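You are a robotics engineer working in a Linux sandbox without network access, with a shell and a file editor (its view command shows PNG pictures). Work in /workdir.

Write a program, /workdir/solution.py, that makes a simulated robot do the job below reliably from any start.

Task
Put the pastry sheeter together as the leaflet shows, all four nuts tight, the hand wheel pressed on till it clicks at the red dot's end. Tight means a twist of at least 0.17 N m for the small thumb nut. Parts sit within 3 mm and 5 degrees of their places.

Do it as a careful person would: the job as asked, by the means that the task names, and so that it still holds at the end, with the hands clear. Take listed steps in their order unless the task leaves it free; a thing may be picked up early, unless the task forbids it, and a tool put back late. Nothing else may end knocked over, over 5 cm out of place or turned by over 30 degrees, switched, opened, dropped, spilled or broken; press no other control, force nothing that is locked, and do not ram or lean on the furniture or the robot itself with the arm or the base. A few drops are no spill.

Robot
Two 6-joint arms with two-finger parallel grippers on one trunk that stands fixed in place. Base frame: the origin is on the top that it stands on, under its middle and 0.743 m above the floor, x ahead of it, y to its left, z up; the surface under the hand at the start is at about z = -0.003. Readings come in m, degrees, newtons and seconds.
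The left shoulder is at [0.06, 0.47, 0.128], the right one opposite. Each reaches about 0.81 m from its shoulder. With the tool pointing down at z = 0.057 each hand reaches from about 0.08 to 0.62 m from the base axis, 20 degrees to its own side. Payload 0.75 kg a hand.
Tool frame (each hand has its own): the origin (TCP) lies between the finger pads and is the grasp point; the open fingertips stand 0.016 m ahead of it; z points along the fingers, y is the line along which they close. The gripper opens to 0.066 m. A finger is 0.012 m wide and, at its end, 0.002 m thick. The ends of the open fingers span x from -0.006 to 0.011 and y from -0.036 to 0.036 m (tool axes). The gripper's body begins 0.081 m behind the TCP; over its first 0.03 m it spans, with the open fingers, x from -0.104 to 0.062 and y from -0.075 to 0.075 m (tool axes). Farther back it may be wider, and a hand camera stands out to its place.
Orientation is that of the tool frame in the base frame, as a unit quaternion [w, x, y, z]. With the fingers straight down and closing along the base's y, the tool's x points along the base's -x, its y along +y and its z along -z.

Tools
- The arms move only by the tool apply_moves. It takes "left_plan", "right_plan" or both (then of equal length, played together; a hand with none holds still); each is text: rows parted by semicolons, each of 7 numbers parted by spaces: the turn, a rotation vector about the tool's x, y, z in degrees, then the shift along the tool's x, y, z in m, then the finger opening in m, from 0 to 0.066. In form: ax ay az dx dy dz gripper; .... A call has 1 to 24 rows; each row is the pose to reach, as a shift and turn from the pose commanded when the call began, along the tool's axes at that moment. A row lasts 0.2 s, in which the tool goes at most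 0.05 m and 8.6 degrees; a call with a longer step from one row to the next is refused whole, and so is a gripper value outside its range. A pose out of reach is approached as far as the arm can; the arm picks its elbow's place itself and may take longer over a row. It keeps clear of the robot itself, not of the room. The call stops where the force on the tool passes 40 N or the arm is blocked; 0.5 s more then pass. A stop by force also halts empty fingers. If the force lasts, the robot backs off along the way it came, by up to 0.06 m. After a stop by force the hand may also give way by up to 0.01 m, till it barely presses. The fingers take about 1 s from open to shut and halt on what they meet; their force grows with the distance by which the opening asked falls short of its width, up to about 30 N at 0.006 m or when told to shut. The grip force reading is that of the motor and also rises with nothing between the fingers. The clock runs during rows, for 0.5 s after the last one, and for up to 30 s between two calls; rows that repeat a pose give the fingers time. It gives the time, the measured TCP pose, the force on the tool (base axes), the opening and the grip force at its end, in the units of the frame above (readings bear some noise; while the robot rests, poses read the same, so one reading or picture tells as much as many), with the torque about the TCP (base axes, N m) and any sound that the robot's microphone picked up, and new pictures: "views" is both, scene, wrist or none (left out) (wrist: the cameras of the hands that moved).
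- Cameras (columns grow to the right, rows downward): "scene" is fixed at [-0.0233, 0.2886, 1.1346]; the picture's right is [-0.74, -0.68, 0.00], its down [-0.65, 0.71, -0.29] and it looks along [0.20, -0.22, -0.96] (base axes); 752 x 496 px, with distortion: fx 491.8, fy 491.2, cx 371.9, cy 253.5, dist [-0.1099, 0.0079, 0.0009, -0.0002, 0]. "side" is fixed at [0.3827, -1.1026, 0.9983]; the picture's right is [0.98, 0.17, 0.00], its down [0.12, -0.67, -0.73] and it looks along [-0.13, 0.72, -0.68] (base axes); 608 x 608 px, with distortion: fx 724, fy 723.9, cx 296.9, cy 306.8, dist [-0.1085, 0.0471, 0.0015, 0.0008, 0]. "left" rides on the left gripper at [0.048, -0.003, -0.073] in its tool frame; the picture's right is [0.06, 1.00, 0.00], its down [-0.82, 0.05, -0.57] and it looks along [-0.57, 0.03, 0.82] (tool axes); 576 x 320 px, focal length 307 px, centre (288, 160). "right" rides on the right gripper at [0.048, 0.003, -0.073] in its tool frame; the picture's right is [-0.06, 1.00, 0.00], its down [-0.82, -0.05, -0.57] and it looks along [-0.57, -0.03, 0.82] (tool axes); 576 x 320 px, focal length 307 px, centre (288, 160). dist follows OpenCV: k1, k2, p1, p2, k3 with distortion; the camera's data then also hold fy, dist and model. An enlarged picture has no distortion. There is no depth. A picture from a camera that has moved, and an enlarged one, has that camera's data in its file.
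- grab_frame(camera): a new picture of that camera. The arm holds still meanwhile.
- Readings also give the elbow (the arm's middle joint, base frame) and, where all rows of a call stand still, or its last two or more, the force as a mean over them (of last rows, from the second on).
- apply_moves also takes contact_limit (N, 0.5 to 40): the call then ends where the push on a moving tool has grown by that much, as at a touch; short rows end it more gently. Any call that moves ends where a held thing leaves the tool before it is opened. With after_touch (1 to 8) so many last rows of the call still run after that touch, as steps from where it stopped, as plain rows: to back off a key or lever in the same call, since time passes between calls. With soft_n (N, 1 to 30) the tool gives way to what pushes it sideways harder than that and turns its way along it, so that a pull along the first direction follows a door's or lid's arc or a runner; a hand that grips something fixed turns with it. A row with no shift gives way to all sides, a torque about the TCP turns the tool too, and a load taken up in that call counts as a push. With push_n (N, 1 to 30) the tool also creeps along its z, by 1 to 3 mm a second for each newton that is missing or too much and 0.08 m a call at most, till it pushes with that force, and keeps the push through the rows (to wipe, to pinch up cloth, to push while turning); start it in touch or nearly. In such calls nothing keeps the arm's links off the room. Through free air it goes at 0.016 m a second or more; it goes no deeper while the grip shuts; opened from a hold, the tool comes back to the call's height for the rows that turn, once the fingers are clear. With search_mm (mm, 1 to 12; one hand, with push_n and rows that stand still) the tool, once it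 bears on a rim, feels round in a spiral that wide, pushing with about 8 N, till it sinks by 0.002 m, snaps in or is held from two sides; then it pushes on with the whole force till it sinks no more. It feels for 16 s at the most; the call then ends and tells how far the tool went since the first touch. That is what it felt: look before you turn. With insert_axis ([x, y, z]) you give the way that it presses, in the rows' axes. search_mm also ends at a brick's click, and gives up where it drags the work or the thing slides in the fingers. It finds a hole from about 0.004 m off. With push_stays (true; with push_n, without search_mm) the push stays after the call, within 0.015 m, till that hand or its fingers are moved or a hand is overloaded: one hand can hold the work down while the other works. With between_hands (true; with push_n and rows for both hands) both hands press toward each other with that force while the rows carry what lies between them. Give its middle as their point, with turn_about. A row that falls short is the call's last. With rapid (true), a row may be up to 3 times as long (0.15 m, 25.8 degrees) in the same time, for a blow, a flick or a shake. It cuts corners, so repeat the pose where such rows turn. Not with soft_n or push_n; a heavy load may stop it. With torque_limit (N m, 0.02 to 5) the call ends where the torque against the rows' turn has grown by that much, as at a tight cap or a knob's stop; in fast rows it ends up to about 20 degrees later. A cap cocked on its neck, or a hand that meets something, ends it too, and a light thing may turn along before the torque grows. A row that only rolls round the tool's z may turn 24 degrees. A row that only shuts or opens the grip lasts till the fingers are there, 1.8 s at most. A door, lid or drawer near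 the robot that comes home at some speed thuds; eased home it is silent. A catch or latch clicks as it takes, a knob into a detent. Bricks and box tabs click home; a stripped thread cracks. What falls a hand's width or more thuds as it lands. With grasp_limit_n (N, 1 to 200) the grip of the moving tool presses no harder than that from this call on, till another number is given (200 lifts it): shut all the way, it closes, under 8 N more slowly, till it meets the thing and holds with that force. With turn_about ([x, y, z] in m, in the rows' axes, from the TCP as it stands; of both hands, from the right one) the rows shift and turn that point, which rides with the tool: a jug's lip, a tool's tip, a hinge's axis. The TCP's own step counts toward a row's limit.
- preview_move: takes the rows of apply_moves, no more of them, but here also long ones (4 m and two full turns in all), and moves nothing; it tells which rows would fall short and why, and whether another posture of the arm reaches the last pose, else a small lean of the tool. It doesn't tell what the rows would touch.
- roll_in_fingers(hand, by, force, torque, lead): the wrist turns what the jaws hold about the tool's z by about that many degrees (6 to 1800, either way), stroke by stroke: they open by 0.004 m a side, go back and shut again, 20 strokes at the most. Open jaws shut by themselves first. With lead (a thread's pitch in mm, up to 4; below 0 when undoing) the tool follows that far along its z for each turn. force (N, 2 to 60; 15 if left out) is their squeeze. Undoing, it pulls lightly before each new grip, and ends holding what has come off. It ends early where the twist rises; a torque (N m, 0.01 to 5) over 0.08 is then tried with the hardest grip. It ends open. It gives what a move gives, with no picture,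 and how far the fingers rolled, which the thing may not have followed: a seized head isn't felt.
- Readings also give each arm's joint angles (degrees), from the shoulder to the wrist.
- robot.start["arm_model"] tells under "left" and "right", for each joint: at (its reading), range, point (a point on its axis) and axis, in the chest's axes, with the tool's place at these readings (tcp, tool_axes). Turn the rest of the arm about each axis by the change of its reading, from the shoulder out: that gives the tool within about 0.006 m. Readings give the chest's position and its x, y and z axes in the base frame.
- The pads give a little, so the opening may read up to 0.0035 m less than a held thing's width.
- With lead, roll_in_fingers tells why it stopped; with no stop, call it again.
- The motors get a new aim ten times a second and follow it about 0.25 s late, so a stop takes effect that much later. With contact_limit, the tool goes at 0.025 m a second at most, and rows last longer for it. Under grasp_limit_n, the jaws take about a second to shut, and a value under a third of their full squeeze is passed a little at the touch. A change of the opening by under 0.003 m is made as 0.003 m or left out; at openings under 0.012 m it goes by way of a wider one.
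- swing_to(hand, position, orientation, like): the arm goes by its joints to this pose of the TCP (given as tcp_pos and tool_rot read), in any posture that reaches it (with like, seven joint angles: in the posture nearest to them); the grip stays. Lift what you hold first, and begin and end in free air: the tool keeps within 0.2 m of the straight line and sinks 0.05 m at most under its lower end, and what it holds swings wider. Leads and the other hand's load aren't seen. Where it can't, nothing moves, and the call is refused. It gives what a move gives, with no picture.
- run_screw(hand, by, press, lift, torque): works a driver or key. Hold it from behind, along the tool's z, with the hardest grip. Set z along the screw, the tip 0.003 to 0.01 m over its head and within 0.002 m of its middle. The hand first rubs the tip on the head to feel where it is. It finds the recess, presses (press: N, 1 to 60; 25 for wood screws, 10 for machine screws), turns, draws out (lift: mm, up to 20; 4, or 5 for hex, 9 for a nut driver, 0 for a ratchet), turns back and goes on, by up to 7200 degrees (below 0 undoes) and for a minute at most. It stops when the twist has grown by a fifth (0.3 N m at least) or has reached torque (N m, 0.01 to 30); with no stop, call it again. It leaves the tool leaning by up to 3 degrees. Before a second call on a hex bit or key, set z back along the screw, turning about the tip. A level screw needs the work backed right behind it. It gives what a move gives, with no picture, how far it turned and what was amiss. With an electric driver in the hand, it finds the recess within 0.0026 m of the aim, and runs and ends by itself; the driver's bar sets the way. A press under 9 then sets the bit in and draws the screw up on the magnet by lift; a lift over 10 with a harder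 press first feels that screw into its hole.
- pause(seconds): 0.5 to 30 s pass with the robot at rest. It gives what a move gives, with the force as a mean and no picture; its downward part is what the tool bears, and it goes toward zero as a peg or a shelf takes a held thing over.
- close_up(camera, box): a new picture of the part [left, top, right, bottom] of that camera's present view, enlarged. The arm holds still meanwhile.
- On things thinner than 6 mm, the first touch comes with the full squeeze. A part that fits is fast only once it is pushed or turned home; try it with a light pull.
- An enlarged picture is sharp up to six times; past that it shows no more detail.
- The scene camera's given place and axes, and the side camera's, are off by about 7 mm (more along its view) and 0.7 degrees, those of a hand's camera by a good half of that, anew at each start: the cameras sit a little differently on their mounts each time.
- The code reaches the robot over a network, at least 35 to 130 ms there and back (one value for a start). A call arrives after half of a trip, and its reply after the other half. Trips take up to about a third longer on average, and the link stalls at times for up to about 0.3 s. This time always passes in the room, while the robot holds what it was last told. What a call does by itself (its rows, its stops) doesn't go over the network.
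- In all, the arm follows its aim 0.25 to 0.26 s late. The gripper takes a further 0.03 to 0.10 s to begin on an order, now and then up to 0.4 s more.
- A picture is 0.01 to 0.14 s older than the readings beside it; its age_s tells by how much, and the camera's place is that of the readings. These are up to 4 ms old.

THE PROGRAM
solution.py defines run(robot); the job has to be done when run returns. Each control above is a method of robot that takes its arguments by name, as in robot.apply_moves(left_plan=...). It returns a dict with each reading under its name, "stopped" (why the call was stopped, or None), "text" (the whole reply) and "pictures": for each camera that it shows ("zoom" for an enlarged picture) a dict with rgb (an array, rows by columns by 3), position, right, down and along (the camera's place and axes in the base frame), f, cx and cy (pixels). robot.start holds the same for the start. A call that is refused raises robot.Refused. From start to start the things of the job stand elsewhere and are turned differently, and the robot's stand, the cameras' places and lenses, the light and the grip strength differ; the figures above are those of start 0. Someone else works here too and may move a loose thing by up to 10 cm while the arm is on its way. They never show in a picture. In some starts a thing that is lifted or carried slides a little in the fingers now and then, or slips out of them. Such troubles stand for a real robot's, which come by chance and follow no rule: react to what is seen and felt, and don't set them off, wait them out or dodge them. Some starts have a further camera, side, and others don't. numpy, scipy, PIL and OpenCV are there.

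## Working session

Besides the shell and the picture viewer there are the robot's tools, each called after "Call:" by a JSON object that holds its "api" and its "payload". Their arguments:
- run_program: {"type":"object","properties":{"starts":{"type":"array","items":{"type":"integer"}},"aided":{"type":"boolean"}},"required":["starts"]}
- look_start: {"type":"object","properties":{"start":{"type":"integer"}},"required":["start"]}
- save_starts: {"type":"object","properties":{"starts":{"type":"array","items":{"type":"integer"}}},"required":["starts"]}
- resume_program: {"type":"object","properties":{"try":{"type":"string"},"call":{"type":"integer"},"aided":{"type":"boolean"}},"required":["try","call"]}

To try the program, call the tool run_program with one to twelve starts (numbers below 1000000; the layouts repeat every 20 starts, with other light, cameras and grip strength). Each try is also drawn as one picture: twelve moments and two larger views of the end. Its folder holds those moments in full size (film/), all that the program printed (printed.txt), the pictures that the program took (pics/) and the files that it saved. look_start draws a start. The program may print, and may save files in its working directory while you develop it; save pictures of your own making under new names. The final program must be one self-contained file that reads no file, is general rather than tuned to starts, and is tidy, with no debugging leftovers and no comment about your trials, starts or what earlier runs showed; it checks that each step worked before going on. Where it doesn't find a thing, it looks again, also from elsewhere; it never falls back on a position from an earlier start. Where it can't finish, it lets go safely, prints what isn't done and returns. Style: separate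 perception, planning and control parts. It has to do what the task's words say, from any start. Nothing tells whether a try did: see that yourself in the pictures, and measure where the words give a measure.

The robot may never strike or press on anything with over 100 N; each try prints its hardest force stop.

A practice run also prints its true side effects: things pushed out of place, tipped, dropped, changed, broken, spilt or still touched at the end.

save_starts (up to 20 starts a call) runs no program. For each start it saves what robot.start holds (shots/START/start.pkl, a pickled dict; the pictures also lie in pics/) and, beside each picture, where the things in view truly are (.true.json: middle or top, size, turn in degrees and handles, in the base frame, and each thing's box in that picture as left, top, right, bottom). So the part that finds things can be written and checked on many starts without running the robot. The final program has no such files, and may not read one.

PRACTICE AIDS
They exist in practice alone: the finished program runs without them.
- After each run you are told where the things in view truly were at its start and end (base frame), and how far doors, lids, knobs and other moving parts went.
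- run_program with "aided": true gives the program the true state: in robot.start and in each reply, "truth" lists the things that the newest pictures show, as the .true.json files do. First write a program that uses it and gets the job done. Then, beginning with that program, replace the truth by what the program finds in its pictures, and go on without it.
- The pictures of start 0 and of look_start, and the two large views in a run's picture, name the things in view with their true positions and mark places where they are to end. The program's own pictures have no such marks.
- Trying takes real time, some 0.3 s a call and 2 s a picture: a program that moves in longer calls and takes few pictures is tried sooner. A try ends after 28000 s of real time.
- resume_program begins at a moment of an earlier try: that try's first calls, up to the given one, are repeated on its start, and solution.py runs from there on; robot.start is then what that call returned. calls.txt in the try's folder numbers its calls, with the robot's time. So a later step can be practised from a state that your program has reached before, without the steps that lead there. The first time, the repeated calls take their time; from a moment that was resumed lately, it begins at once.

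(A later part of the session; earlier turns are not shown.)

```bash
cd /workdir && cat src/g_plan.py
```

```text
# =============================================================================
# Planning
# =============================================================================

WIDEST = 0.066
NEVER = float("inf")


class Room:
    """What a hand and its load must keep clear of."""
    AMPLE = 15 * MM

    def __init__(self, world, but=None, more=(), margin=0.0):
        self.level, self.outward, self.extent, self.bodies = world.level, world.outward, world.extent, []
        self.add([(shape, where, berth + margin) for shape, where, berth in [*world.bodies(but), *fixtures(), *more]])

    def add(self, bodies):
        self.bodies = self.bodies + bodies
        self.middles = np.array([moved(where, shape.middle) for shape, where, _ in self.bodies])
        self.radii = np.array([shape.radius + berth for shape, _, berth in self.bodies])
        return self

    def gap_round(self, shape, where):
        """The least distance of a shape from any of the bodies."""
        apart = np.linalg.norm(self.middles - moved(where, shape.middle), axis=1) - self.radii - shape.radius
        back = inverse(where)
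        return min((shape.gap_to(other, back @ T, self.AMPLE + berth) - berth
                    for other, T, berth in itertools.compress(self.bodies, apart < self.AMPLE)), default=self.AMPLE)

    def clearance(self, tool, opening, load=None):
        """The least distance from anything; a load is a shape and its pose in the tool."""
        least = self.AMPLE
        for shape, T in [(hand_at(opening), SAME)] + ([load] if load else []):
            points = moved(tool @ T, shape.points)
            least = min(least, (self.extent - (self.outward @ points.T).max(1)).min(),
                        points[:, 2].min() - self.level, self.gap_round(shape, tool @ T))
        return least


def links_are_clear(hand, tool, bodies):
    links = arm_shape(hand, joints_for(hand, tool))
    return all(links.gap_to(shape, where, 2 * berth) > berth for shape, where, berth in bodies)


def arm_has_room(joints, less=0.0):
    """The upper arm must not lean back over the table's side, nor the forearm come near the camera mast."""
    waist, shoulder, bend = (joints[..., index, None] * DEG for index in range(3))
    along = FOREARM * np.array([0.5, 0.75, 1])
    out = 0.3 * np.sin(shoulder) + 0.06 * np.cos(shoulder) + along * np.sin(shoulder + bend)
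    up = 0.3 * np.cos(shoulder) - 0.06 * np.sin(shoulder) + along * np.cos(shoulder + bend)
    from_mast = np.hypot(0.09 + out * np.cos(waist) + 0.28 * up, 0.47 - out * np.sin(waist))
    return ((from_mast > 0.11 - less) & (-0.3 * np.sin(shoulder) * np.sin(waist) < 0.06 + less)).all(-1)


def slant_of(direction):
    """The angle of a unit vector from straight down."""
    return np.arccos(np.clip(-direction[..., 2], -1, 1)) / DEG


def posture_cost(hand, tool):
    """Low for a tool that points down, well within the arm's reach and ranges."""
    far, lean = np.linalg.norm(wrist_of(hand, tool), axis=-1), slant_of(tool[..., :3, 2])
    joints = joints_for(hand, tool)
    spare = np.minimum(np.minimum(joints - LOWEST, HIGHEST - joints).min(-1), joints[..., 4] - 8)
    cost = (lean / 35) ** 2 + (np.maximum(0, far - 0.56) / 0.022) ** 2 + (np.maximum(0, 20 - spare) / 13) ** 2
    return np.where((far > 0.14) & (far < 0.597) & (lean <= 70) & (spare >= 7) & arm_has_room(joints), cost, NEVER)[()]


def blindness_cost(tool):
    """A hand's camera that looks in from the side sees little of what lies below the fingers."""
    return (np.maximum(0, slant_of(tool[..., :3, :3] @ GAZE) - 45) / 18) ** 2


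def nearness_cost(clearance):
    """Under a millimetre of room is a last resort."""
    free = np.asarray(clearance) / MM
    return np.where(free < 0.2, NEVER, 3 / np.maximum(free, 1) + 15 * np.maximum(1 - free, 0))[()]


def wider(width, by=16 * MM):
    return min(WIDEST, width + by)


def cheapest(options, further_cost, bound=NEVER):
    """Of (cost, option) pairs, the cheapest one once a cost that is slow to work out is added."""
    best = None
    for cost, option in sorted(options, key=lambda entry: entry[0]):
        if cost >= bound:
            break
        cost += further_cost(option)
        if cost < bound:
            bound, best = cost, option
    return (NEVER, None) if best is None else (bound, best)


def lazy_path(lengths, true_length, tries, bound=NEVER):
    """The length and the nodes of a short way from node 0 to node 1.

    The given lengths are lower bounds; a leg's true length is only worked out once the leg
    lies on what seems the shortest way. The longer that takes, the sooner a way will do."""
    best, known = None, set()
    for count in range(tries):
        to_go, before = np.where(np.arange(len(lengths)) == 1, 0, lengths[:, 1]), None
        while not np.array_equal(to_go, before):
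            before, to_go = to_go, np.minimum(to_go, (lengths + to_go).min(1))
        if to_go[0] >= bound / (1 + 0.003 * count * (best is not None)):
            break
        path = [0]
        while path[-1] != 1:
            path.append(int((lengths[path[-1]] + to_go).argmin()))
        legs = sorted(zip(path, path[1:]), key=min)
        for leg in legs:
            if leg not in known:
                known.add(leg)
                lengths[leg] = max(lengths[leg], true_length(*leg))
            if lengths[leg] == NEVER:
                break
        total = sum(lengths[leg] for leg in legs)
        if total < bound:
            bound, best = total, path
    return bound, best


def within_reach(hand, tool, far=0.59):
    """The same pose, drawn in level toward the shoulder if it is too far out."""
    wrist = wrist_of(hand, tool)
    flat = np.linalg.norm(wrist[:2])
    most = math.sqrt(max(far ** 2 - wrist[2] ** 2, 0.01))
    return shift(np.r_[wrist[:2] * (np.clip(flat, 0.13, most) / flat - 1), 0]) @ tool


def backed_off(hand, tool, far):
    return within_reach(hand, shift(far * unit(EZ - tool[:3, 2])) @ tool, 0.596 if far > 0.02 else 0.602)


def raised(hand, tool, far):
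    return within_reach(hand, shift(far * EZ) @ tool, 0.596)


def drawn_back(tool, far):
    return tool @ shift(-far * EZ)


def joint_steps(hand, start, goal, pace):
    """Even steps from one set of angles to another, none longer than the pace or 7 degrees."""
    coarse = [forward(hand, joints) for joints in np.linspace(start, goal, 5)]
    count = sum(max(np.divide(gap(A, B), (pace, 7))) for A, B in zip(coarse, coarse[1:]))
    return list(np.linspace(start, goal, int(count) + 2)[1:])


def waypoints(hand, start, goal, count):
    """Poses above and beside both ends of a journey, and some in the air between them."""
    chance = np.random.default_rng(0)
    for tool in (start, goal):
        for far in (0.03, 0.07, 0.12, 0.18, 0.25):
            yield within_reach(hand, shift(far * EZ) @ tool)
            yield backed_off(hand, tool, far)
        for T in spun([SAME], 60):
            yield within_reach(hand, shift(T[:3, :3] @ (0.05, 0, 0.03)) @ tool)
    ends = np.array([joints_for(hand, start), joints_for(hand, goal)])
    for index in range(count):
        joints = ends[0] + chance.random(6) * (ends[1] - ends[0])
        joints[:3] = joints[0] + chance.normal(0, count / 8), chance.uniform(-25, 15), chance.uniform(55, 105)
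        joints[3:5] = chance.random() * joints[3], chance.uniform(60, 105)
        if index % 4 < 2:
            joints[3:] = ends[index % 4, 3:]
        yield forward(hand, joints)


def route(room, hand, start, goal, opening, load, count, berth):
    """Postures between which the arm can go by its joints without touching anything.

    Near an end that lies close to something, less room is asked for."""
    ends = [(T[:3, 3], min(0.7 * free, free) - 0.5 * MM)
            for T in (start, goal) for free in [room.clearance(T, opening, load)]]

    def is_free(joints):
        T = forward(hand, joints)
        needed = min(berth, *(free + 0.12 * np.linalg.norm(T[:3, 3] - end) for end, free in ends))
        return arm_has_room(joints, 0.01) and room.clearance(T, opening, load) >= needed

    def toll(a, b):
        steps = joint_steps(hand, nodes[a], nodes[b], 10 * MM)
        return 0 if all(is_free(joints) for first in (0, 2, 1, 3) for joints in steps[first::4]) else NEVER

    nodes = [joints_for(hand, T) for T in waypoints(hand, start, goal, count) if posture_cost(hand, T) < NEVER]
    nodes = np.array([joints_for(hand, start), joints_for(hand, goal), *filter(is_free, nodes)])
    lengths = 15 + np.linalg.norm((nodes[:, None] - nodes) * (1, 1, 1, 0.5, 0.5, 0.3), axis=2)
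    path = lazy_path(lengths, toll, 10 * count)[1]
    return path and nodes[path[1:]]


@dataclass(eq=False)
class Hold:
    hand: str
    grip: Grip


@dataclass(eq=False)
class Step:
    """A hand picks a thing up, sets it down, takes it over or seats it."""
    action: str
    thing: Thing
    hand: str
    grip: Grip
    where: np.ndarray       # the thing's pose at that moment; a seat's is in the frame
    opening: float = 0.0
    twin: np.ndarray = None  # how the thing is turned against its seat
    drop: float = 0.0       # how far short of the seat it is let go
    span: float = 0.0       # how far a nut is turned in one stroke

    def tool(self, world):
        return (world.frame.where @ self.where @ self.twin if self.action == "seat" else self.where) @ self.grip.tool


class Planner:
    """Finds the cheapest chain of grips that gets a thing into its seat: straight, by way
    of the table, or from hand to hand. It begins where the thing lies, or with a hold."""
    REGRIP, HANDOVER = 1.0, 6.0

    def __init__(self, world, thing, seat, start):
        self.world, self.kit, self.thing, self.seat, self.start = world, world.kit, thing, seat, start
        self.part, self.room = PARTS[thing.kind], Room(world, but=thing)
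        self.room.level -= 1.5 * MM
        self.twins = np.array(self.kit.twins(thing.kind))
        self.ways_round = np.array(self.kit.ways_round(thing.kind))
        self.way = world.frame.where @ seat @ [self.kit.sized(T) for T in self.part.way]
        self.holds = [Hold(hand, grip) for hand in HANDS for grip in self.kit.grips(thing.kind)]
        self.brushing = np.array([max(map(self.leaflet_cost, self.way @ T)) for T in self.ways_round])

    def leaflet_cost(self, where):
        leaflet, berth = self.world.leaflet, 10 * MM
        free = self.thing.shape.gap_to(leaflet.shape, inverse(where) @ leaflet.where, berth) if leaflet else berth
        return max(0, berth - free) / (2 * MM)

    def wariness(self, tool):
        """A pose like one at which a step has failed is less welcome."""
        return sum(max(0, 2 - sum(np.divide(gap(tool, T), (0.02, 20)))) for T in self.world.mishaps)

    def reaching(self, hand, tools):
        lowest = (tools[..., 2, :3] @ FINGER_CORNERS.T).min(-1) + tools[..., 2, 3] - self.room.level
        return (0.8 * posture_cost(hand, tools) + 0.3 * blindness_cost(tools)
                + nearness_cost(np.minimum(lowest, Room.AMPLE)))

    def gripping(self, action, hold, where):
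        """The cost and the step of a grip on the thing where it rests."""
        def nearness(step):
            tool = step.where @ grip.tool
            least = min(self.room.clearance(T, step.opening) for T in (tool, backed_off(hand, tool, 0.03)))
            return (max(0, nearness_cost(least) - 0.5) + 0.1 * posture_cost(hand, raised(hand, tool, 0.03))
                    + (step.opening < wider(grip.width)) + self.wariness(tool))

        hand, grip, poses = hold.hand, hold.grip, where @ self.twins
        return cheapest([(cost + grip.cost + self.REGRIP, Step(action, self.thing, hand, grip, T, wider(grip.width, by)))
                         for cost, T in zip(self.reaching(hand, poses @ grip.tool), poses)
                         for by in (16 * MM, 7 * MM)], nearness)

    def carrying_in(self, hold, turns):
        """The cost of the postures on the way into the seat, for each of some turns against it."""
        tools = self.way[:, None] @ turns @ hold.grip.tool
        looking_away = tools[..., :3, :3] @ GAZE @ (self.world.frame.where[:3, :3] @ self.part.outward)
        costs = (1.5 * posture_cost(hold.hand, tools) + blindness_cost(tools) + (slant_of(tools[..., :3, 2]) / 45) ** 2
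                 + (4 * np.maximum(0, looking_away)) ** 2)
        return costs.max(0) + (0 if hold.grip.seats else NEVER)

    def seating(self, hold):
        @functools.lru_cache(maxsize=None)
        def nearness_at(index, far, opening):
            tool = self.world.frame.where @ self.seat @ self.part.short_by(far * MM) @ self.ways_round[index] @ grip.tool
            return nearness_cost(self.room.clearance(tool, opening))

        def nearness(option):
            index, drop = option
            cost = min(nearness_at(index, drop, wider(grip.width, by * MM)) + more for by, more in ((6, 0), (1, 4)))
            cost += self.wariness(step_for(*option).tool(self.world))
            return cost if cost == NEVER else cost + 0.5 * max(
                *(nearness_at(index, far, grip.width) for far in range(length, drop, -4)),
                *(nearness_cost(self.room.clearance(T, grip.width)) for T in self.way @ self.ways_round[index] @ grip.tool))

        def step_for(index, drop):
            return Step("seat", self.thing, hold.hand, grip, self.seat, twin=self.ways_round[index], drop=drop * MM)

        grip, length = hold.grip, round(np.linalg.norm(self.part.way[-1][:3, 3]) / MM)
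        cost, option = cheapest([(cost + (drop - self.part.drops[0]) / 12, (index, drop)) for drop in self.part.drops
                                 for index, cost in enumerate(self.carrying_in(hold, self.ways_round) + self.brushing)],
                                nearness)
        return cost, option and step_for(*option)

    def screwing(self, hold):
        """The same for a nut: the longer the strokes that the hand can make, the better."""
        grip, turns = hold.grip, np.array(spun([SAME], -5, -360))
        costs = self.carrying_in(hold, turns)
        for index in np.flatnonzero(costs < NEVER):
            tool = self.world.frame.where @ self.seat @ turns[index] @ grip.tool
            costs[index] += nearness_cost(self.room.clearance(tool, wider(grip.width, 10 * MM))) + 0.5 * self.wariness(tool)
        cost, first, span = min((np.roll(costs, -first)[:span // 5 + 1].max() + 400 / span - 2.75, first, span)
                                for first in range(len(turns)) for span in range(35, 150, 10))
        return cost, Step("seat", self.thing, hold.hand, grip, self.seat, twin=turns[first], span=span)

    def meeting_cost(self, cosine):
        """Two hands meet best at about a right angle, and on a large thing."""
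        cost = self.HANDOVER * (1 + (self.thing.shape.radius < 0.03)) + 4 * cosine ** 2
        return np.where((cosine < 0.4) & (cosine > -0.72), cost, NEVER)

    def handing_over(self, giver, taker):
        """The left hand comes at the thing from the left, the right one from the right."""
        def crowding(step):
            return self.wariness(step.tool(self.world)) + sum(
                nearness_cost(self.room.clearance(step.where @ grip.tool, WIDEST, load) - 10 * MM) - 0.6
                for grip in (giver.grip, step.grip) for load in [(self.thing.shape, inverse(grip.tool))])

        opening, options = wider(taker.grip.width), []
        places = [shift(place) @ turn(EY, -pitch) @ turn(EX, roll) for pitch in (0, 25) for roll in (-15, 0, 15)
                  for place in itertools.product((0.17, 0.25, 0.33), (-0.1, 0, 0.1), (0.14, 0.2, 0.26))]
        for tool in self.twins @ taker.grip.tool:
            along = {giver.hand: giver.grip.tool[:3, 2], taker.hand: tool[:3, 2]}
            cost = self.meeting_cost(along["left"] @ along["right"]) + taker.grip.cost
            if cost < NEVER:
                cost += nearness_cost(hand_at(wider(giver.grip.width, 8 * MM)).gap_to(
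                    hand_at(opening), inverse(giver.grip.tool) @ tool, Room.AMPLE) - 3 * MM)
            if cost < NEVER:
                up, across = -unit(along["left"] + along["right"]), unit(along["right"] - along["left"])
                poses = places @ pose([np.cross(across, up), across, up]) @ shift(-self.thing.shape.middle)
                costs = posture_cost(giver.hand, poses @ giver.grip.tool) + posture_cost(taker.hand, poses @ tool)
                grip = replace(taker.grip, tool=tool)
                options += [(cost + 0.1 * more + 3 * T[2, 3] - 0.4, Step("take over", self.thing, taker.hand, grip, T, opening))
                            for more, T in zip(costs, poses)]
        return cheapest(options, crowding)

    def spots(self, count, faces):
        """Random poses on the table with free room round them."""
        chance = np.random.default_rng(0)
        for index, face in enumerate(faces):
            lie = shift(self.world.level * EZ) @ self.kit.lie(self.thing.kind, face)
            tries = (shift((x, y, 0)) @ turn(EZ, yaw) @ lie
                     for x, y, yaw in chance.uniform((0.03, -0.3, 0), (0.5, 0.3, 360), (12 * count, 3)))
            free = (T for T in tries if np.hypot(*T[:2, 3]) > 0.14 and self.room.gap_round(self.thing.shape, T) > 12 * MM)
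            yield from itertools.islice(free, count // 4 if index else count)

    def bounds(self, nodes):
        """Lower bounds of the cost of each step; the second node is the seat."""
        lengths = np.full((len(nodes),) * 2, NEVER, np.float32)
        rests = [index for index, node in enumerate(nodes) if not isinstance(node, Hold) and index != 1]
        rows = {hand: [index for index, node in enumerate(nodes) if isinstance(node, Hold) and node.hand == hand]
                for hand in HANDS}
        tools = {hand: self.twins[:, None] @ [nodes[index].grip.tool for index in rows[hand]] for hand in HANDS}
        for hand, other in OTHER.items():
            extra = np.array([nodes[index].grip.cost for index in rows[hand]])
            lengths[rows[hand], 1] = [min(self.carrying_in(nodes[index], self.ways_round) + self.brushing)
                                      for index in rows[hand]]
            for rest in rests:
                costs = self.reaching(hand, nodes[rest] @ tools[hand]).min(0) + extra + self.REGRIP
                lengths[rest, rows[hand]] = lengths[rows[hand], rest] = costs
            cosines = np.einsum("ak,tbk->tab", tools[other][0, :, :3, 2], tools[hand][..., :3, 2])
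            lengths[np.ix_(rows[other], rows[hand])] = self.meeting_cost(cosines).min(0) + extra
        return lengths

    def plan(self, spots, bound):
        """The cost of the best chain under a bound, and its first step."""
        nodes = [self.start, self.seat, *self.holds, *self.spots(spots, self.part.faces[:self.part.steady])]

        @functools.lru_cache(maxsize=None)
        def link(a, b):
            if not isinstance(nodes[a], Hold):
                return self.gripping("pick up", nodes[b], nodes[a])
            if isinstance(nodes[b], Hold):
                return self.handing_over(nodes[a], nodes[b])
            if b != 1:
                return self.gripping("set down", nodes[a], nodes[b])
            return self.screwing(nodes[a]) if self.thing.kind == "nut" else self.seating(nodes[a])

        cost, path = lazy_path(self.bounds(nodes), lambda a, b: link(a, b)[0], 1500, bound)
        return cost, path and link(*path[:2])[1]


def next_step(world, starts, seat):
    """The next step toward getting one of some like things into a seat.

    Each start is a thing with its pose or its hold."""
    planners = [Planner(world, thing, seat, start) for thing, start in starts]
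    for spots, bound in ((0, 6.5), (240, NEVER)):
        best = None
        for planner in planners:
            cost, step = planner.plan(spots, bound - 0.3 * (best is not None))
            if step:
                bound, best = cost, step
        if best:
            return best
    return None


def parking_step(world, thing, hold):
    """The step that puts a held thing down anywhere, on any face."""
    planner = Planner(world, thing, SAME, hold)
    spots = sorted(planner.spots(120, planner.part.faces),
                   key=lambda spot: planner.reaching(hold.hand, spot @ planner.twins @ hold.grip.tool).min())
    return next(filter(None, (planner.gripping("set down", hold, spot)[1] for spot in spots)), None)


def vacant_seats(world, kind):
    """The far ones come first, as a hand that reaches for them leans over the near ones."""
    taken = [thing.where[:2, 3] for thing in world.seated if thing.kind == kind]
    seats = [seat for seat in map(world.kit.sized, PARTS[kind].seats)
             if all(np.linalg.norm(seat[:2, 3] - place) > 0.025 for place in taken)]
    return sorted(seats, key=lambda seat: -min(
        np.linalg.norm((world.frame.where @ seat)[:3, 3] - shoulder) for shoulder in SHOULDER.values()))


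def pressing_pose(room, hand, points, direction):
    """The cost and the tool pose in which shut fingers stand best to press on one of some points."""
    turns = spun([turn(EY, 180 - lean) @ T for lean in (0, 20, 35, 50, 65) for T in spun([SAME], 45)], 30)
    tools = np.concatenate([shift(point - 7 * MM * direction) @ turns @ shift(-FINGERTIP) for point in points])
    costs = posture_cost(hand, tools) + blindness_cost(tools) + 9 * (1 - tools[:, :3, 2] @ direction)
    return cheapest(zip(costs, tools), lambda tool: 3 * nearness_cost(room.clearance(tool, 0) - 2 * MM))


def viewpoint(mount, target, azimuth, elevation, distance, upright):
    """The tool pose from which the hand's camera sees a point clear of the fingers."""
    along = -turn(EZ, azimuth)[:3, :3] @ turn(EY, -elevation)[:3, 0]
    right = upright * unit(np.cross(along, EZ))
    camera = pose(np.column_stack([right, np.cross(along, right), along]), target - distance * along)
    return camera @ turn(EX, -6) @ inverse(mount)


def viewpoints(room, hand, mount, target, distances, elevations=(40, 52, 64, 76)):
    """The reachable, free tool poses that look at a point, the easiest first."""
    poses = [viewpoint(mount, target, azimuth, elevation, distance, upright) for distance in distances
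             for azimuth in range(0, 360, 20) for elevation in elevations for upright in SIDES]
    ranked = sorted(((posture_cost(hand, T), T) for T in poses), key=lambda entry: entry[0])
    return (T for cost, T in ranked if cost < 3 and room.clearance(T, WIDEST) >= 0.9 * Room.AMPLE)


def lookout(room, arm, picture, shape, scenes, play, known):
    """The tool pose from which an arm's camera best measures a part.

    A scene is a pose of the part and the other arm's bodies then. Known is the
    covariance of the part's pose without this camera."""
    target = np.mean([moved(T, shape.middle) for T, _ in scenes], 0)

    def vagueness(view, where, bodies):
        screens = [(other, T, 0.0) for other, T, _ in room.bodies + bodies]
        drawing = Drawing(view, [(shape, SAME)], where, screens + fingers_in(view, arm))
        seen = np.linalg.inv(drawing.firmness(where) + np.linalg.inv(spread(30, 30))) + View.bias(view, where)
        left = known - known @ np.linalg.solve(known + seen, known)
        return np.linalg.norm(np.sqrt(np.diag(left)) / play) + 15 / (len(drawing.points) + 1)

    def cost(tool):
        view = picture.taken_from(tool @ arm.mount)
        return 0.02 * posture_cost(arm.hand, tool) + np.mean([vagueness(view, *scene) for scene in scenes])

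    crowd = [body for _, bodies in scenes for body in bodies]
    options = [T for T in viewpoints(copy.copy(room).add(crowd), arm.hand, arm.mount, target,
                                     (0.19, 0.25, 0.32, 0.42), (15, 28, 42, 58))]
    ranked = sorted(options[::len(options) // 90 + 1], key=cost)
    return next((T for T in ranked if links_are_clear(arm.hand, T, crowd)), None)


def spread_out(postures, count):
    """The first of these postures and some more that differ as much as can be."""
    chosen = postures[:1]
    while 0 < len(chosen) < count:
        chosen.append(max(postures, key=lambda joints: np.linalg.norm(
            (np.array(chosen) - joints) * (3, 2, 2, 1, 1, 0.5), axis=1).min()))
    return chosen
```

```bash
cd /workdir && cat src/c_rkit.py src/c_parts.py
```

```text
# =============================================================================
# The kit: how each part is held, how it can lie and how it goes into its seat
# =============================================================================

@dataclass(eq=False)
class Grip:
    tool: np.ndarray    # the tool's pose in the part's axes
    width: float
    cost: float
    seats: bool = True  # whether the part can be seated in this grip

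    def squared(self, hold):
        """A thing's pose in the tool once the shut fingers have centred it between them."""
        return from_step(to_step(hold @ self.tool) * (0, 1, 0, 1, 0, 1)) @ inverse(self.tool)


def grips_round(point, closing, width, depth, cost=0.0, step=7.5, seats=True):
    """Grips from all round a closing line, the fingertips this deep past a point (mm)."""
    point, closing = np.asarray(point, float), np.asarray(closing, float)
    first = -EZ if abs(closing[2]) < 0.01 else -EX
    grips = []
    for angle in np.arange(0, 360, step):
        along = rotation(closing * angle * DEG) @ first
        axes = np.column_stack([np.cross(closing, along), closing, along])
        grips.append(Grip(pose(axes, (point + depth * along) * MM), width * MM, cost, seats))
    return grips


def turning_grips(points, closing, width, depth):
    """Grips that only serve to get a part off a wrong face, or into the other hand."""
    return [grip for point in points for s in SIDES
            for grip in grips_round(point, s * closing, width, depth, 0.7, 15, seats=False)]


def corner_grips(point, width, thickness):
    """Turning grips askew across a slab, for a hand that must lean to reach it."""
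    return [replace(grip, cost=1.5 + abs(skew) / 10) for skew in (-20, -10, 10, 20)
            for cos, sin in [(math.cos(skew * DEG), math.sin(skew * DEG))]
            for grip in grips_round(point, (0, cos, sin), width * cos + thickness * abs(sin),
                                    4 + abs(width * abs(sin) - thickness * cos) / 2, step=15, seats=False)
            if grip.tool[2, 2] < -0.6]


def at(x, y, z, yaw=0):
    return shift(np.array([x, y, z]) * MM) @ turn(EZ, yaw)


@dataclass(eq=False)
class Part:
    """All lengths are for a kit of the nominal size."""
    seats: list         # poses in the frame, one for each such part
    way: list           # poses from the seat that lead to it; the last is just clear of it
    play: tuple         # the errors that the last may have: degrees about x, y, z, then mm
    drops: tuple        # how far short of its seat it may be let go, mm
    grips: list         # with the fingertips, not the tool's origin, at their place
    twins: list         # the turns that leave it looking the same
    faces: list         # the turns that lay it on each face, the usual one first
    steady: int = 1     # on so many of them it may be set down
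    ways_round: list = None     # the turns that it may have in its seat, if not just its twins

    @property
    def outward(self):
        return unit(self.way[-1][:3, 3])

    def short_by(self, far):
        return pose(self.way[-1][:3, :3], far * self.outward)


HALF_TURN = [SAME, turn(EZ, 180)]
OVER, ON_X, ON_Y = turn(EX, 180), turn(EY, 90), turn(EX, 90)
BOARD_LEAN = turn(EX, -12)


def also_upside_down(height):
    return spun([SAME, turn(EX, 180, (0, 0, height * MM / 2))], 180)


def block_part(seat, height, depth, drops, twins, faces):
    grips = grips_round((0, 0, height / 2), EX, 19, depth) + turning_grips([(8, 0, height / 2)], EY, 34.1, 5)
    return Part([at(end * 85, 0, seat) for end in SIDES], [at(0, 0, z - seat) for z in (134, 115, 109)],
                (2.5, 1.2, 1.0, 0.5, 0.8, 1.5), drops, grips, twins, faces, steady=3)


def roller_part(seat, twins):
    grips = [grip for s in SIDES for grip in grips_round((0, 0, 0), s * EY, 36.2, 8) if grip.tool[2, 2] < 0]
    return Part([at(0, 0, seat)], [at(0, 0, 136 - seat), at(0, 0, 9)], (30, 0.8, 0.9, 0.9, 1.8, 2.5), (0,),
                grips, spun(twins, 15, axis=EX), [SAME])


def wheel_part():
    rolls = spun([SAME], 30, axis=EX)
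    grips = [grip for T in rolls for grip in grips_round((19, 0, 20.2), T[:3, 1], 12.1, 6, step=10)]
    grips += [replace(grip, tool=T @ grip.tool) for T in rolls for s in SIDES
              for grip in grips_round((0, 0, 22), s * EX, 11.4, 6, step=15) if grip.tool[2, 2] < -0.8]
    faces = [turn(EY, -90), turn(EY, 60)] + [turn(EY, -60) @ T for T in rolls[::2]] + [OVER]
    return Part([at(122, 0, 46)], [at(24, 0, 28), at(21, 0, 8), at(18, 0, 0)], (30, 1.5, 1.5, 1.5, 0.7, 0.7), (3,),
                grips, [SAME], faces, ways_round=spun([SAME], 15, axis=EX))


# In the order of the leaflet.
PARTS = {
    "pan": Part([at(0, 0, 12)], [at(0, 10, 124), at(0, 10, 45), at(0, 0, 6)], (3, 1.2, 0.8, 1.2, 1.2, 2), (0,),
                [grip for x in (0, -12, 12) for grip in grips_round((x, 0, 7.5), EY, 46, 4, abs(x) / 30)]
                + turning_grips([(45, 0, 6.5)], EY, 46, 2), HALF_TURN, [SAME, OVER]),
    "brass bearing": block_part(28, 18, 2, (*range(1, 24, 3), 28, 34, 40, 46), HALF_TURN, [SAME, ON_X, ON_Y, OVER]),
    "steel roller": roller_part(46, [SAME]),
    "blue block": block_part(46, 39, -3, (1, 5, 9), also_upside_down(39), [SAME, ON_X, ON_Y]),
    "white roller": roller_part(85, HALF_TURN),
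    "black bearing": block_part(85, 24.4, 2, (1, 4, 7), HALF_TURN, [SAME, ON_X, ON_Y, OVER]),
    "board": Part([at(0, 49, 12), at(0, -49, 12, 180)],
                  [at(0, 16, 42) @ BOARD_LEAN, at(0, 0, 17) @ BOARD_LEAN], (1.5, 1.2, 1, 1.1, 1.1, 1.3), (7,),
                  grips_round((0, 0, 45.3), EY, 56, 3) + turning_grips([(45, 0, 45.3)], EY, 56, 3)
                  + turning_grips([(45, -10, 13), (45, 10, 13)], EX, 18, 5) + corner_grips((0, 0, 45.3), 56, 8),
                  HALF_TURN, [SAME, turn(EX, 80.5), turn(EY, 81.6), OVER], steady=2),
    "guard": Part([at(0, -30.1, 74)], [at(0, 0, 58), at(0, 0, 39)], (2, 0.7, 0.7, 0.6, 1.2, 1.3), (1, 4),
                  grips_round((0, 0, 22), EY, 4, 4) + turning_grips([(40, 0, 22)], EY, 4, 4)
                  + turning_grips([(35, 0, 17.6)], EZ, 35.2, 1.7), also_upside_down(35.2), [ON_Y, SAME], steady=0),
    "bar": Part([at(end * 85, 0, 110.2) for end in SIDES], [at(0, 0, 36), at(0, 0, 20)],
                (2, 2.5, 1.2, 0.8, 0.8, 1.5), (1, 4),
                grips_round((0, 0, 5), EX, 18, 2) + grips_round((0, 0, 5), EX, 18, 0, 0.5)
                + turning_grips([(0, 26, 5)], EZ, 10, 4), also_upside_down(10), [SAME, ON_X, ON_Y]),
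    "nut": Part([at(end * 85, s * 26, 120.2) for end in SIDES for s in SIDES], [at(0, 0, 27), at(0, 0, 12)],
                (2, 2, 30, 0.8, 0.8, 1.5), (0,), grips_round((0, 0, 10), EX, 22.6, 4.5),
                spun([SAME], 15), [SAME, ON_Y, OVER], steady=2),
    "wheel": wheel_part(),
}

# The stands that some parts come in, and how they rest in them.
STANDS = {
    "wheel stand": {"wheel": at(2, 0, 35.6) @ turn(EY, 4.7)},
    "guard holder": {"guard": at(0, 0, 6)},
    "roller rest": {"white roller": at(0, 35, 23.9), "steel roller": at(0, -35, 23.9)},
}


class Kit:
    """The parts at the size that they have here."""

    def __init__(self, scale):
        self.scale = scale

    def shape(self, kind):
        return shape_of(kind, self.scale)

    def sized(self, T):
        return pose(T[:3, :3], self.scale * T[:3, 3])

    @functools.lru_cache(maxsize=None)
    def grips(self, kind):
        """The grips in which nothing but the pads touches the part."""
        grips = [replace(grip, tool=self.sized(grip.tool) @ shift(-FINGERTIP), width=grip.width * self.scale)
                 for grip in PARTS[kind].grips]
        return [grip for grip in grips
                if self.shape(kind).gap_to(hand_at(grip.width + 4 * MM), grip.tool, 2 * MM) > 1 * MM]

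    def twins(self, kind):
        return [self.sized(T) for T in PARTS[kind].twins]

    def ways_round(self, kind):
        return [self.sized(T) for T in PARTS[kind].ways_round or PARTS[kind].twins]

    def is_home(self, thing, seat):
        """Whether a part is in its seat, with a little to spare on the 3 mm and 5 degrees allowed."""
        turns = self.ways_round(thing.kind)
        steps = [to_step(inverse(seat @ T) @ thing.where)[:3] * np.less(PARTS[thing.kind].play[:3], 30) for T in turns]
        middle = np.mean([moved(T, thing.shape.middle) for T in turns], 0)
        return (np.linalg.norm(moved(thing.where, middle) - moved(seat, middle)) < 2.2 * MM
                and np.linalg.norm(steps, axis=1).min() < 3.5 * DEG)

    def lie(self, kind, face):
        """The pose in which a part lies with this turn on a level of zero."""
        return shift(-moved(face, self.shape(kind).points)[:, 2].min() * EZ) @ face


@dataclass(eq=False)
class Thing:
    kind: str
    shape: Shape
    where: np.ndarray   # in the room; in the frame once it is seated
    doubt: float = 6.0  # mm
    proof: float = 0.0  # how much speaks for its lying this way round
    fast: bool = False  # whether it has been screwed tight or has clicked home

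    @property
    def middle(self):
        return moved(self.where, self.shape.middle)

    @property
    def top(self):
        return np.r_[self.middle[:2], moved(self.where, self.shape.points)[:, 2].max()]


class World:
    """What is known of the table and the things on it."""

    def __init__(self):
        self.level = -0.005     # of the table's top
        self.outward, self.extent = np.array([EX, EY, -EY]), np.array([0.6, 0.555, 0.555])     # known to be free of walls
        self.kit = self.frame = self.leaflet = None
        self.frame_is_sure = True
        self.loose, self.stands, self.seated = [], [], []
        self.last_seen = {}     # for each kind, where a hand last dealt with it
        self.mishaps = []       # tool poses at which a step has failed
        self.doubted = []       # places where what seemed the wanted part could not be picked up

    def assembly(self, but=None):
        return [(self.frame.shape, SAME)] + [(thing.shape, thing.where) for thing in self.seated if thing is not but]

    def add(self, thing):
        (self.stands if thing.kind in STANDS else self.loose).append(thing)
        farthest = (moved(thing.where, thing.shape.points) @ self.outward.T).max(0)
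        self.extent = np.maximum(self.extent, farthest + (0.015, 0.04, 0.04))

    def forget(self, thing):
        for things in (self.loose, self.stands, self.seated):
            if thing in things:
                things.remove(thing)

    def doubt(self, things):
        """These may have been mistaken for parts; the next search passes over them."""
        for thing in things:
            self.forget(thing)
            self.doubted.append(thing.middle)

    def has_room_for(self, thing, error):
        """Whether a thing, seen with this error, can truly be there."""
        back = inverse(thing.where)
        return all(thing.shape.gap_to(shape, back @ where, 1 * MM) > -error
                   for shape, where, _ in [*self.bodies(), fixtures()[0]])

    def missing(self, kind):
        return len(PARTS[kind].seats) - sum(thing.kind == kind for thing in self.loose + self.seated)

    def bodies(self, but=None):
        """The shape and pose of everything but one thing, and the berth to give it."""
        bodies = [(thing.shape, thing.where, thing.doubt * MM)
                  for thing in self.loose + self.stands + [self.leaflet] if thing not in (but, None)]
        if self.frame not in (but, None):
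            bodies += [(shape, self.frame.where @ T, 0.5 * MM) for shape, T in self.assembly(but)]
        return bodies


# The kit in mm. The frame's x runs to the red dot's end and its z up; every part
# is drawn the way round that it sits in the frame.

SIDES = (-1, 1)
FEET = 2 * MM


def frame_solids():
    solids = [box((-105, 105), (-80, 80), (0, 12), "green", 3, 4)]
    for end in SIDES:
        post, pocket = (end * 79, end * 91), (end * 72.1, end * 79)
        solids += [box(post, (-12.5, 12.5), (12, 28), "green"),
                   box(pocket, (-35.7, -24.5), (70, 74), "green")]
        for s in SIDES:
            flank = [(12.5, 12), (39, 12), (39, 110.2), (14.5, 110.2), (12.5, 107.2)]
            lip = [(3.3, 74), (5.6, 74), (5.6, 109.4), (4.6, 109.4), (3.3, 105.4)]
            solids += [prism(post, [(s * y, z) for y, z in flank], "green"),
                       prism(pocket, [(s * y - 30.1, z) for y, z in lip], "green", 0.1),
                       cylinder((end * 85, s * 26, 110.2), (end * 85, s * 26, 127), 2.9, "steel", taper=1),
                       cylinder((end * 45, s * 49, 12), (end * 45, s * 49, 26.1), 3.95, "steel", taper=2)]
    return solids + [cylinder((88, -60, 11), (88, -60, 12.6), 7.1, "red", 0.05)], []


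def block_solids(height, notch_above, notch_below, colour):
    xs, low, high = (-9.5, 9.5), 5.3 * notch_below, height - 5.3 * notch_above
    slope = [(2.5, low), (7.05, 0), (7.05, height), (2.5, high)]
    flank = [(7.05, 0), (11.1, 0), (12.1, 1), (12.1, height - 1), (11.1, height), (7.05, height)]
    lip = [(9.5, 0), (7.8, 0), (6.5, 2.1), (6.5, height - 2.1), (7.8, height), (9.5, height)]
    solids = [box(xs, (-2.5, 2.5), (low, high), colour, 0.2, 1.3)]
    for s in SIDES:
        solids += [prism(xs, [(s * y, z) for y, z in outline], colour, 0.2, 1.3) for outline in (slope, flank)]
        solids += [polyhedron([(u * x, s * y, z) for x, z in lip for y in (12.1, 17.05)], colour, 0.2, 1.3)
                   for u in SIDES]
    return solids, []


def pan_solids():
    solids = [box((-74, 74), (-23, 23), (0, 2), "steel", 0.9, 3)]
    for s in SIDES:
        solids += [box((-74, 74), (s * 21, s * 23), (2, 13), "steel", 0.8, 3),
                   box((s * 72, s * 74), (-21, 21), (2, 13), "steel", 0.8, 3)]
    for solid in solids:
        in_round_corner = (np.abs(solid.edges[:, :2]) > (70, 19)).all(1)
        solid.edges = solid.edges[~in_round_corner]
    return solids, []


def roller_solids(drive_end, colour):
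    solids = [cylinder((-60, 0, 0), (60, 0, 0), 18.1, colour, 0.8, 3)]
    for s, end in ((-1, 98), (1, drive_end)):
        solids += [cylinder((s * 60, 0, 0), (s * 74.4, 0, 0), 8, "steel", taper=2.4),
                   cylinder((s * 74.4, 0, 0), (s * end, 0, 0), 5, "steel", taper=1.2)]
    return solids, []


def board_solids():
    legs = [box((s * 36, s * 54), (-21.2, 21.2), (0, 40.6), "wood", 0.5) for s in SIDES]
    return [box((-60, 60), (-28, 28), (40.6, 50.1), "wood", 1.5, 3)] + legs, []


def guard_solids():
    return [box((-78, 78), (-2, 2), (0, 35.2), "red", 0.4)], []


def bar_solids():
    holes = [circle((0, s * 26, 5 + 5 * face), face * EZ, 3.72) for s in SIDES for face in SIDES]
    return [box((-9, 9), (-39, 39), (0, 10), "steel", 0.6, 1.5)], holes


def nut_solids():
    return ([cylinder((0, 0, 4), (0, 0, 16), 11.3, "brass", 0.8, 1.5),
             cylinder((0, 0, 0), (0, 0, 4), 7, "brass")],
            [circle((0, 0, 16), EZ, 4.1), circle((0, 0, 0), -EZ, 4.1)])


def wheel_solids():
    return ([cylinder((-5.7, 0, 0), (5.7, 0, 0), 30, "red", 0.5),
             cylinder((-16.4, 0, 0), (-5.7, 0, 0), 11.5, "red"),
             cylinder((5.7, 0, 20.2), (31, 0, 20.2), 6.05, "black", taper=1.5)],
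            [circle((-16.4, 0, 0), -EX, 6.9)])


def roller_rest_solids():
    chocks = [box((s * 33.6, s * 44.8), (y + u * 13.4, y + u * 19.6), (4.5, 11.5), "brown", 0.6)
              for s in SIDES for u in SIDES for y in (-35, 35)]
    return [box((-45.2, 45.2), (-59.3, 59.3), (0, 4.5), "brown", 0.8)] + chocks, []


def guard_holder_solids():
    jaws = [box((s * 38, s * 50), (u * 2.4, u * 11.9), (6, 17.6), "brown", 0.6)
            for s in SIDES for u in SIDES]
    return [box((-50, 50), (-11.9, 11.9), (0, 6), "brown", 0.8)] + jaws, []


def wheel_stand_solids():
    jaws = [box((s * 6.6, s * 13.9), (-26, 26), (5.7, 18.8), "brown", 0.8) for s in SIDES]
    return [box((-20, 20), (-35, 35), (0, 5.7), "brown", 0.8)] + jaws, []


def leaflet_solids():
    """The leaflet leans back along x; the lower part of its printed grid serves as marks."""
    up, face = np.array([0.53, 0, 0.848]), np.array([-0.848, 0, 0.53])
    rules = [line(h * up - 209 * EY, h * up + 209 * EY, face) for h in (8, 90)]
    rules += [line(y * EY + 8 * up, y * EY + 90 * up, face) for y in (-209, -84, 42, 126, 209)]
    rules += [line(y * EY + 90 * up, y * EY + 178 * up, face) for y in (-209, -126, -42, 42, 126, 209)]
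    corners = [y * EY + h * up + x * EX for y in (-218, 218) for h, x in ((0, 0), (298, 0), (0, 120))]
    return [polyhedron(corners, "white", 0.01, 8)], rules


SOLIDS = {
    "frame": frame_solids,
    "pan": pan_solids,
    "brass bearing": lambda: block_solids(18, True, False, "brass"),
    "steel roller": lambda: roller_solids(118, "steel"),
    "long end": lambda: ([cylinder((101, 0, 0), (118, 0, 0), 5, "steel", taper=1.2)], []),
    "short end": lambda: ([cylinder((96.5, 0, 0), (98, 0, 0), 5, "steel", taper=1.2)], []),
    "blue block": lambda: block_solids(39, True, True, "blue"),
    "white roller": lambda: roller_solids(98, "white"),
    "black bearing": lambda: block_solids(24.4, False, True, "black"),
    "board": board_solids,
    "guard": guard_solids,
    "bar": bar_solids,
    "nut": nut_solids,
    "wheel": wheel_solids,
    "roller rest": roller_rest_solids,
    "guard holder": guard_holder_solids,
    "wheel stand": wheel_stand_solids,
    "leaflet": leaflet_solids,
}


@functools.lru_cache(maxsize=None)
def shape_of(kind, scale):
    return Shape(*SOLIDS[kind](), scale)


def finger_solids(opening, spare=0):
    """The two fingers at an opening in mm, the pointed halves first."""
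    sections = [((-2.7, 7.3), (0, 1.6), 16), ((-20.5 - spare, 17.2 + spare), (5, 24.4), -34),
                ((-28, 26), (7, 29), -55), ((-28, 33), (7, 30), -73)]
    return [polyhedron([(x, s * (y + opening / 2), z) for xs, ys, z in piece for x in xs for y in ys],
                       "black", 0.01, pitch)
            for piece, pitch in ((sections[:2], 2), (sections[1:], 5)) for s in SIDES]


@functools.lru_cache(maxsize=None)
def hand_shape(opening):
    body = [((-22, 22), (-76, 76), (-92, -73)), ((22, 62), (-11, 11), (-110, -74)),
            ((-118, -40), (-22, 22), (-140, -92)), ((-40, 22), (-40, 40), (-110, -81)),
            ((-40, 36), (-42, 42), (-230, -110))]
    return Shape(finger_solids(opening, 2.8) + [box(*spans, "black", 0.01, 8) for spans in body])


@functools.lru_cache(maxsize=None)
def finger_shape(opening):
    return Shape(finger_solids(opening))


def hand_at(opening):
    return hand_shape(round(opening / MM))
```

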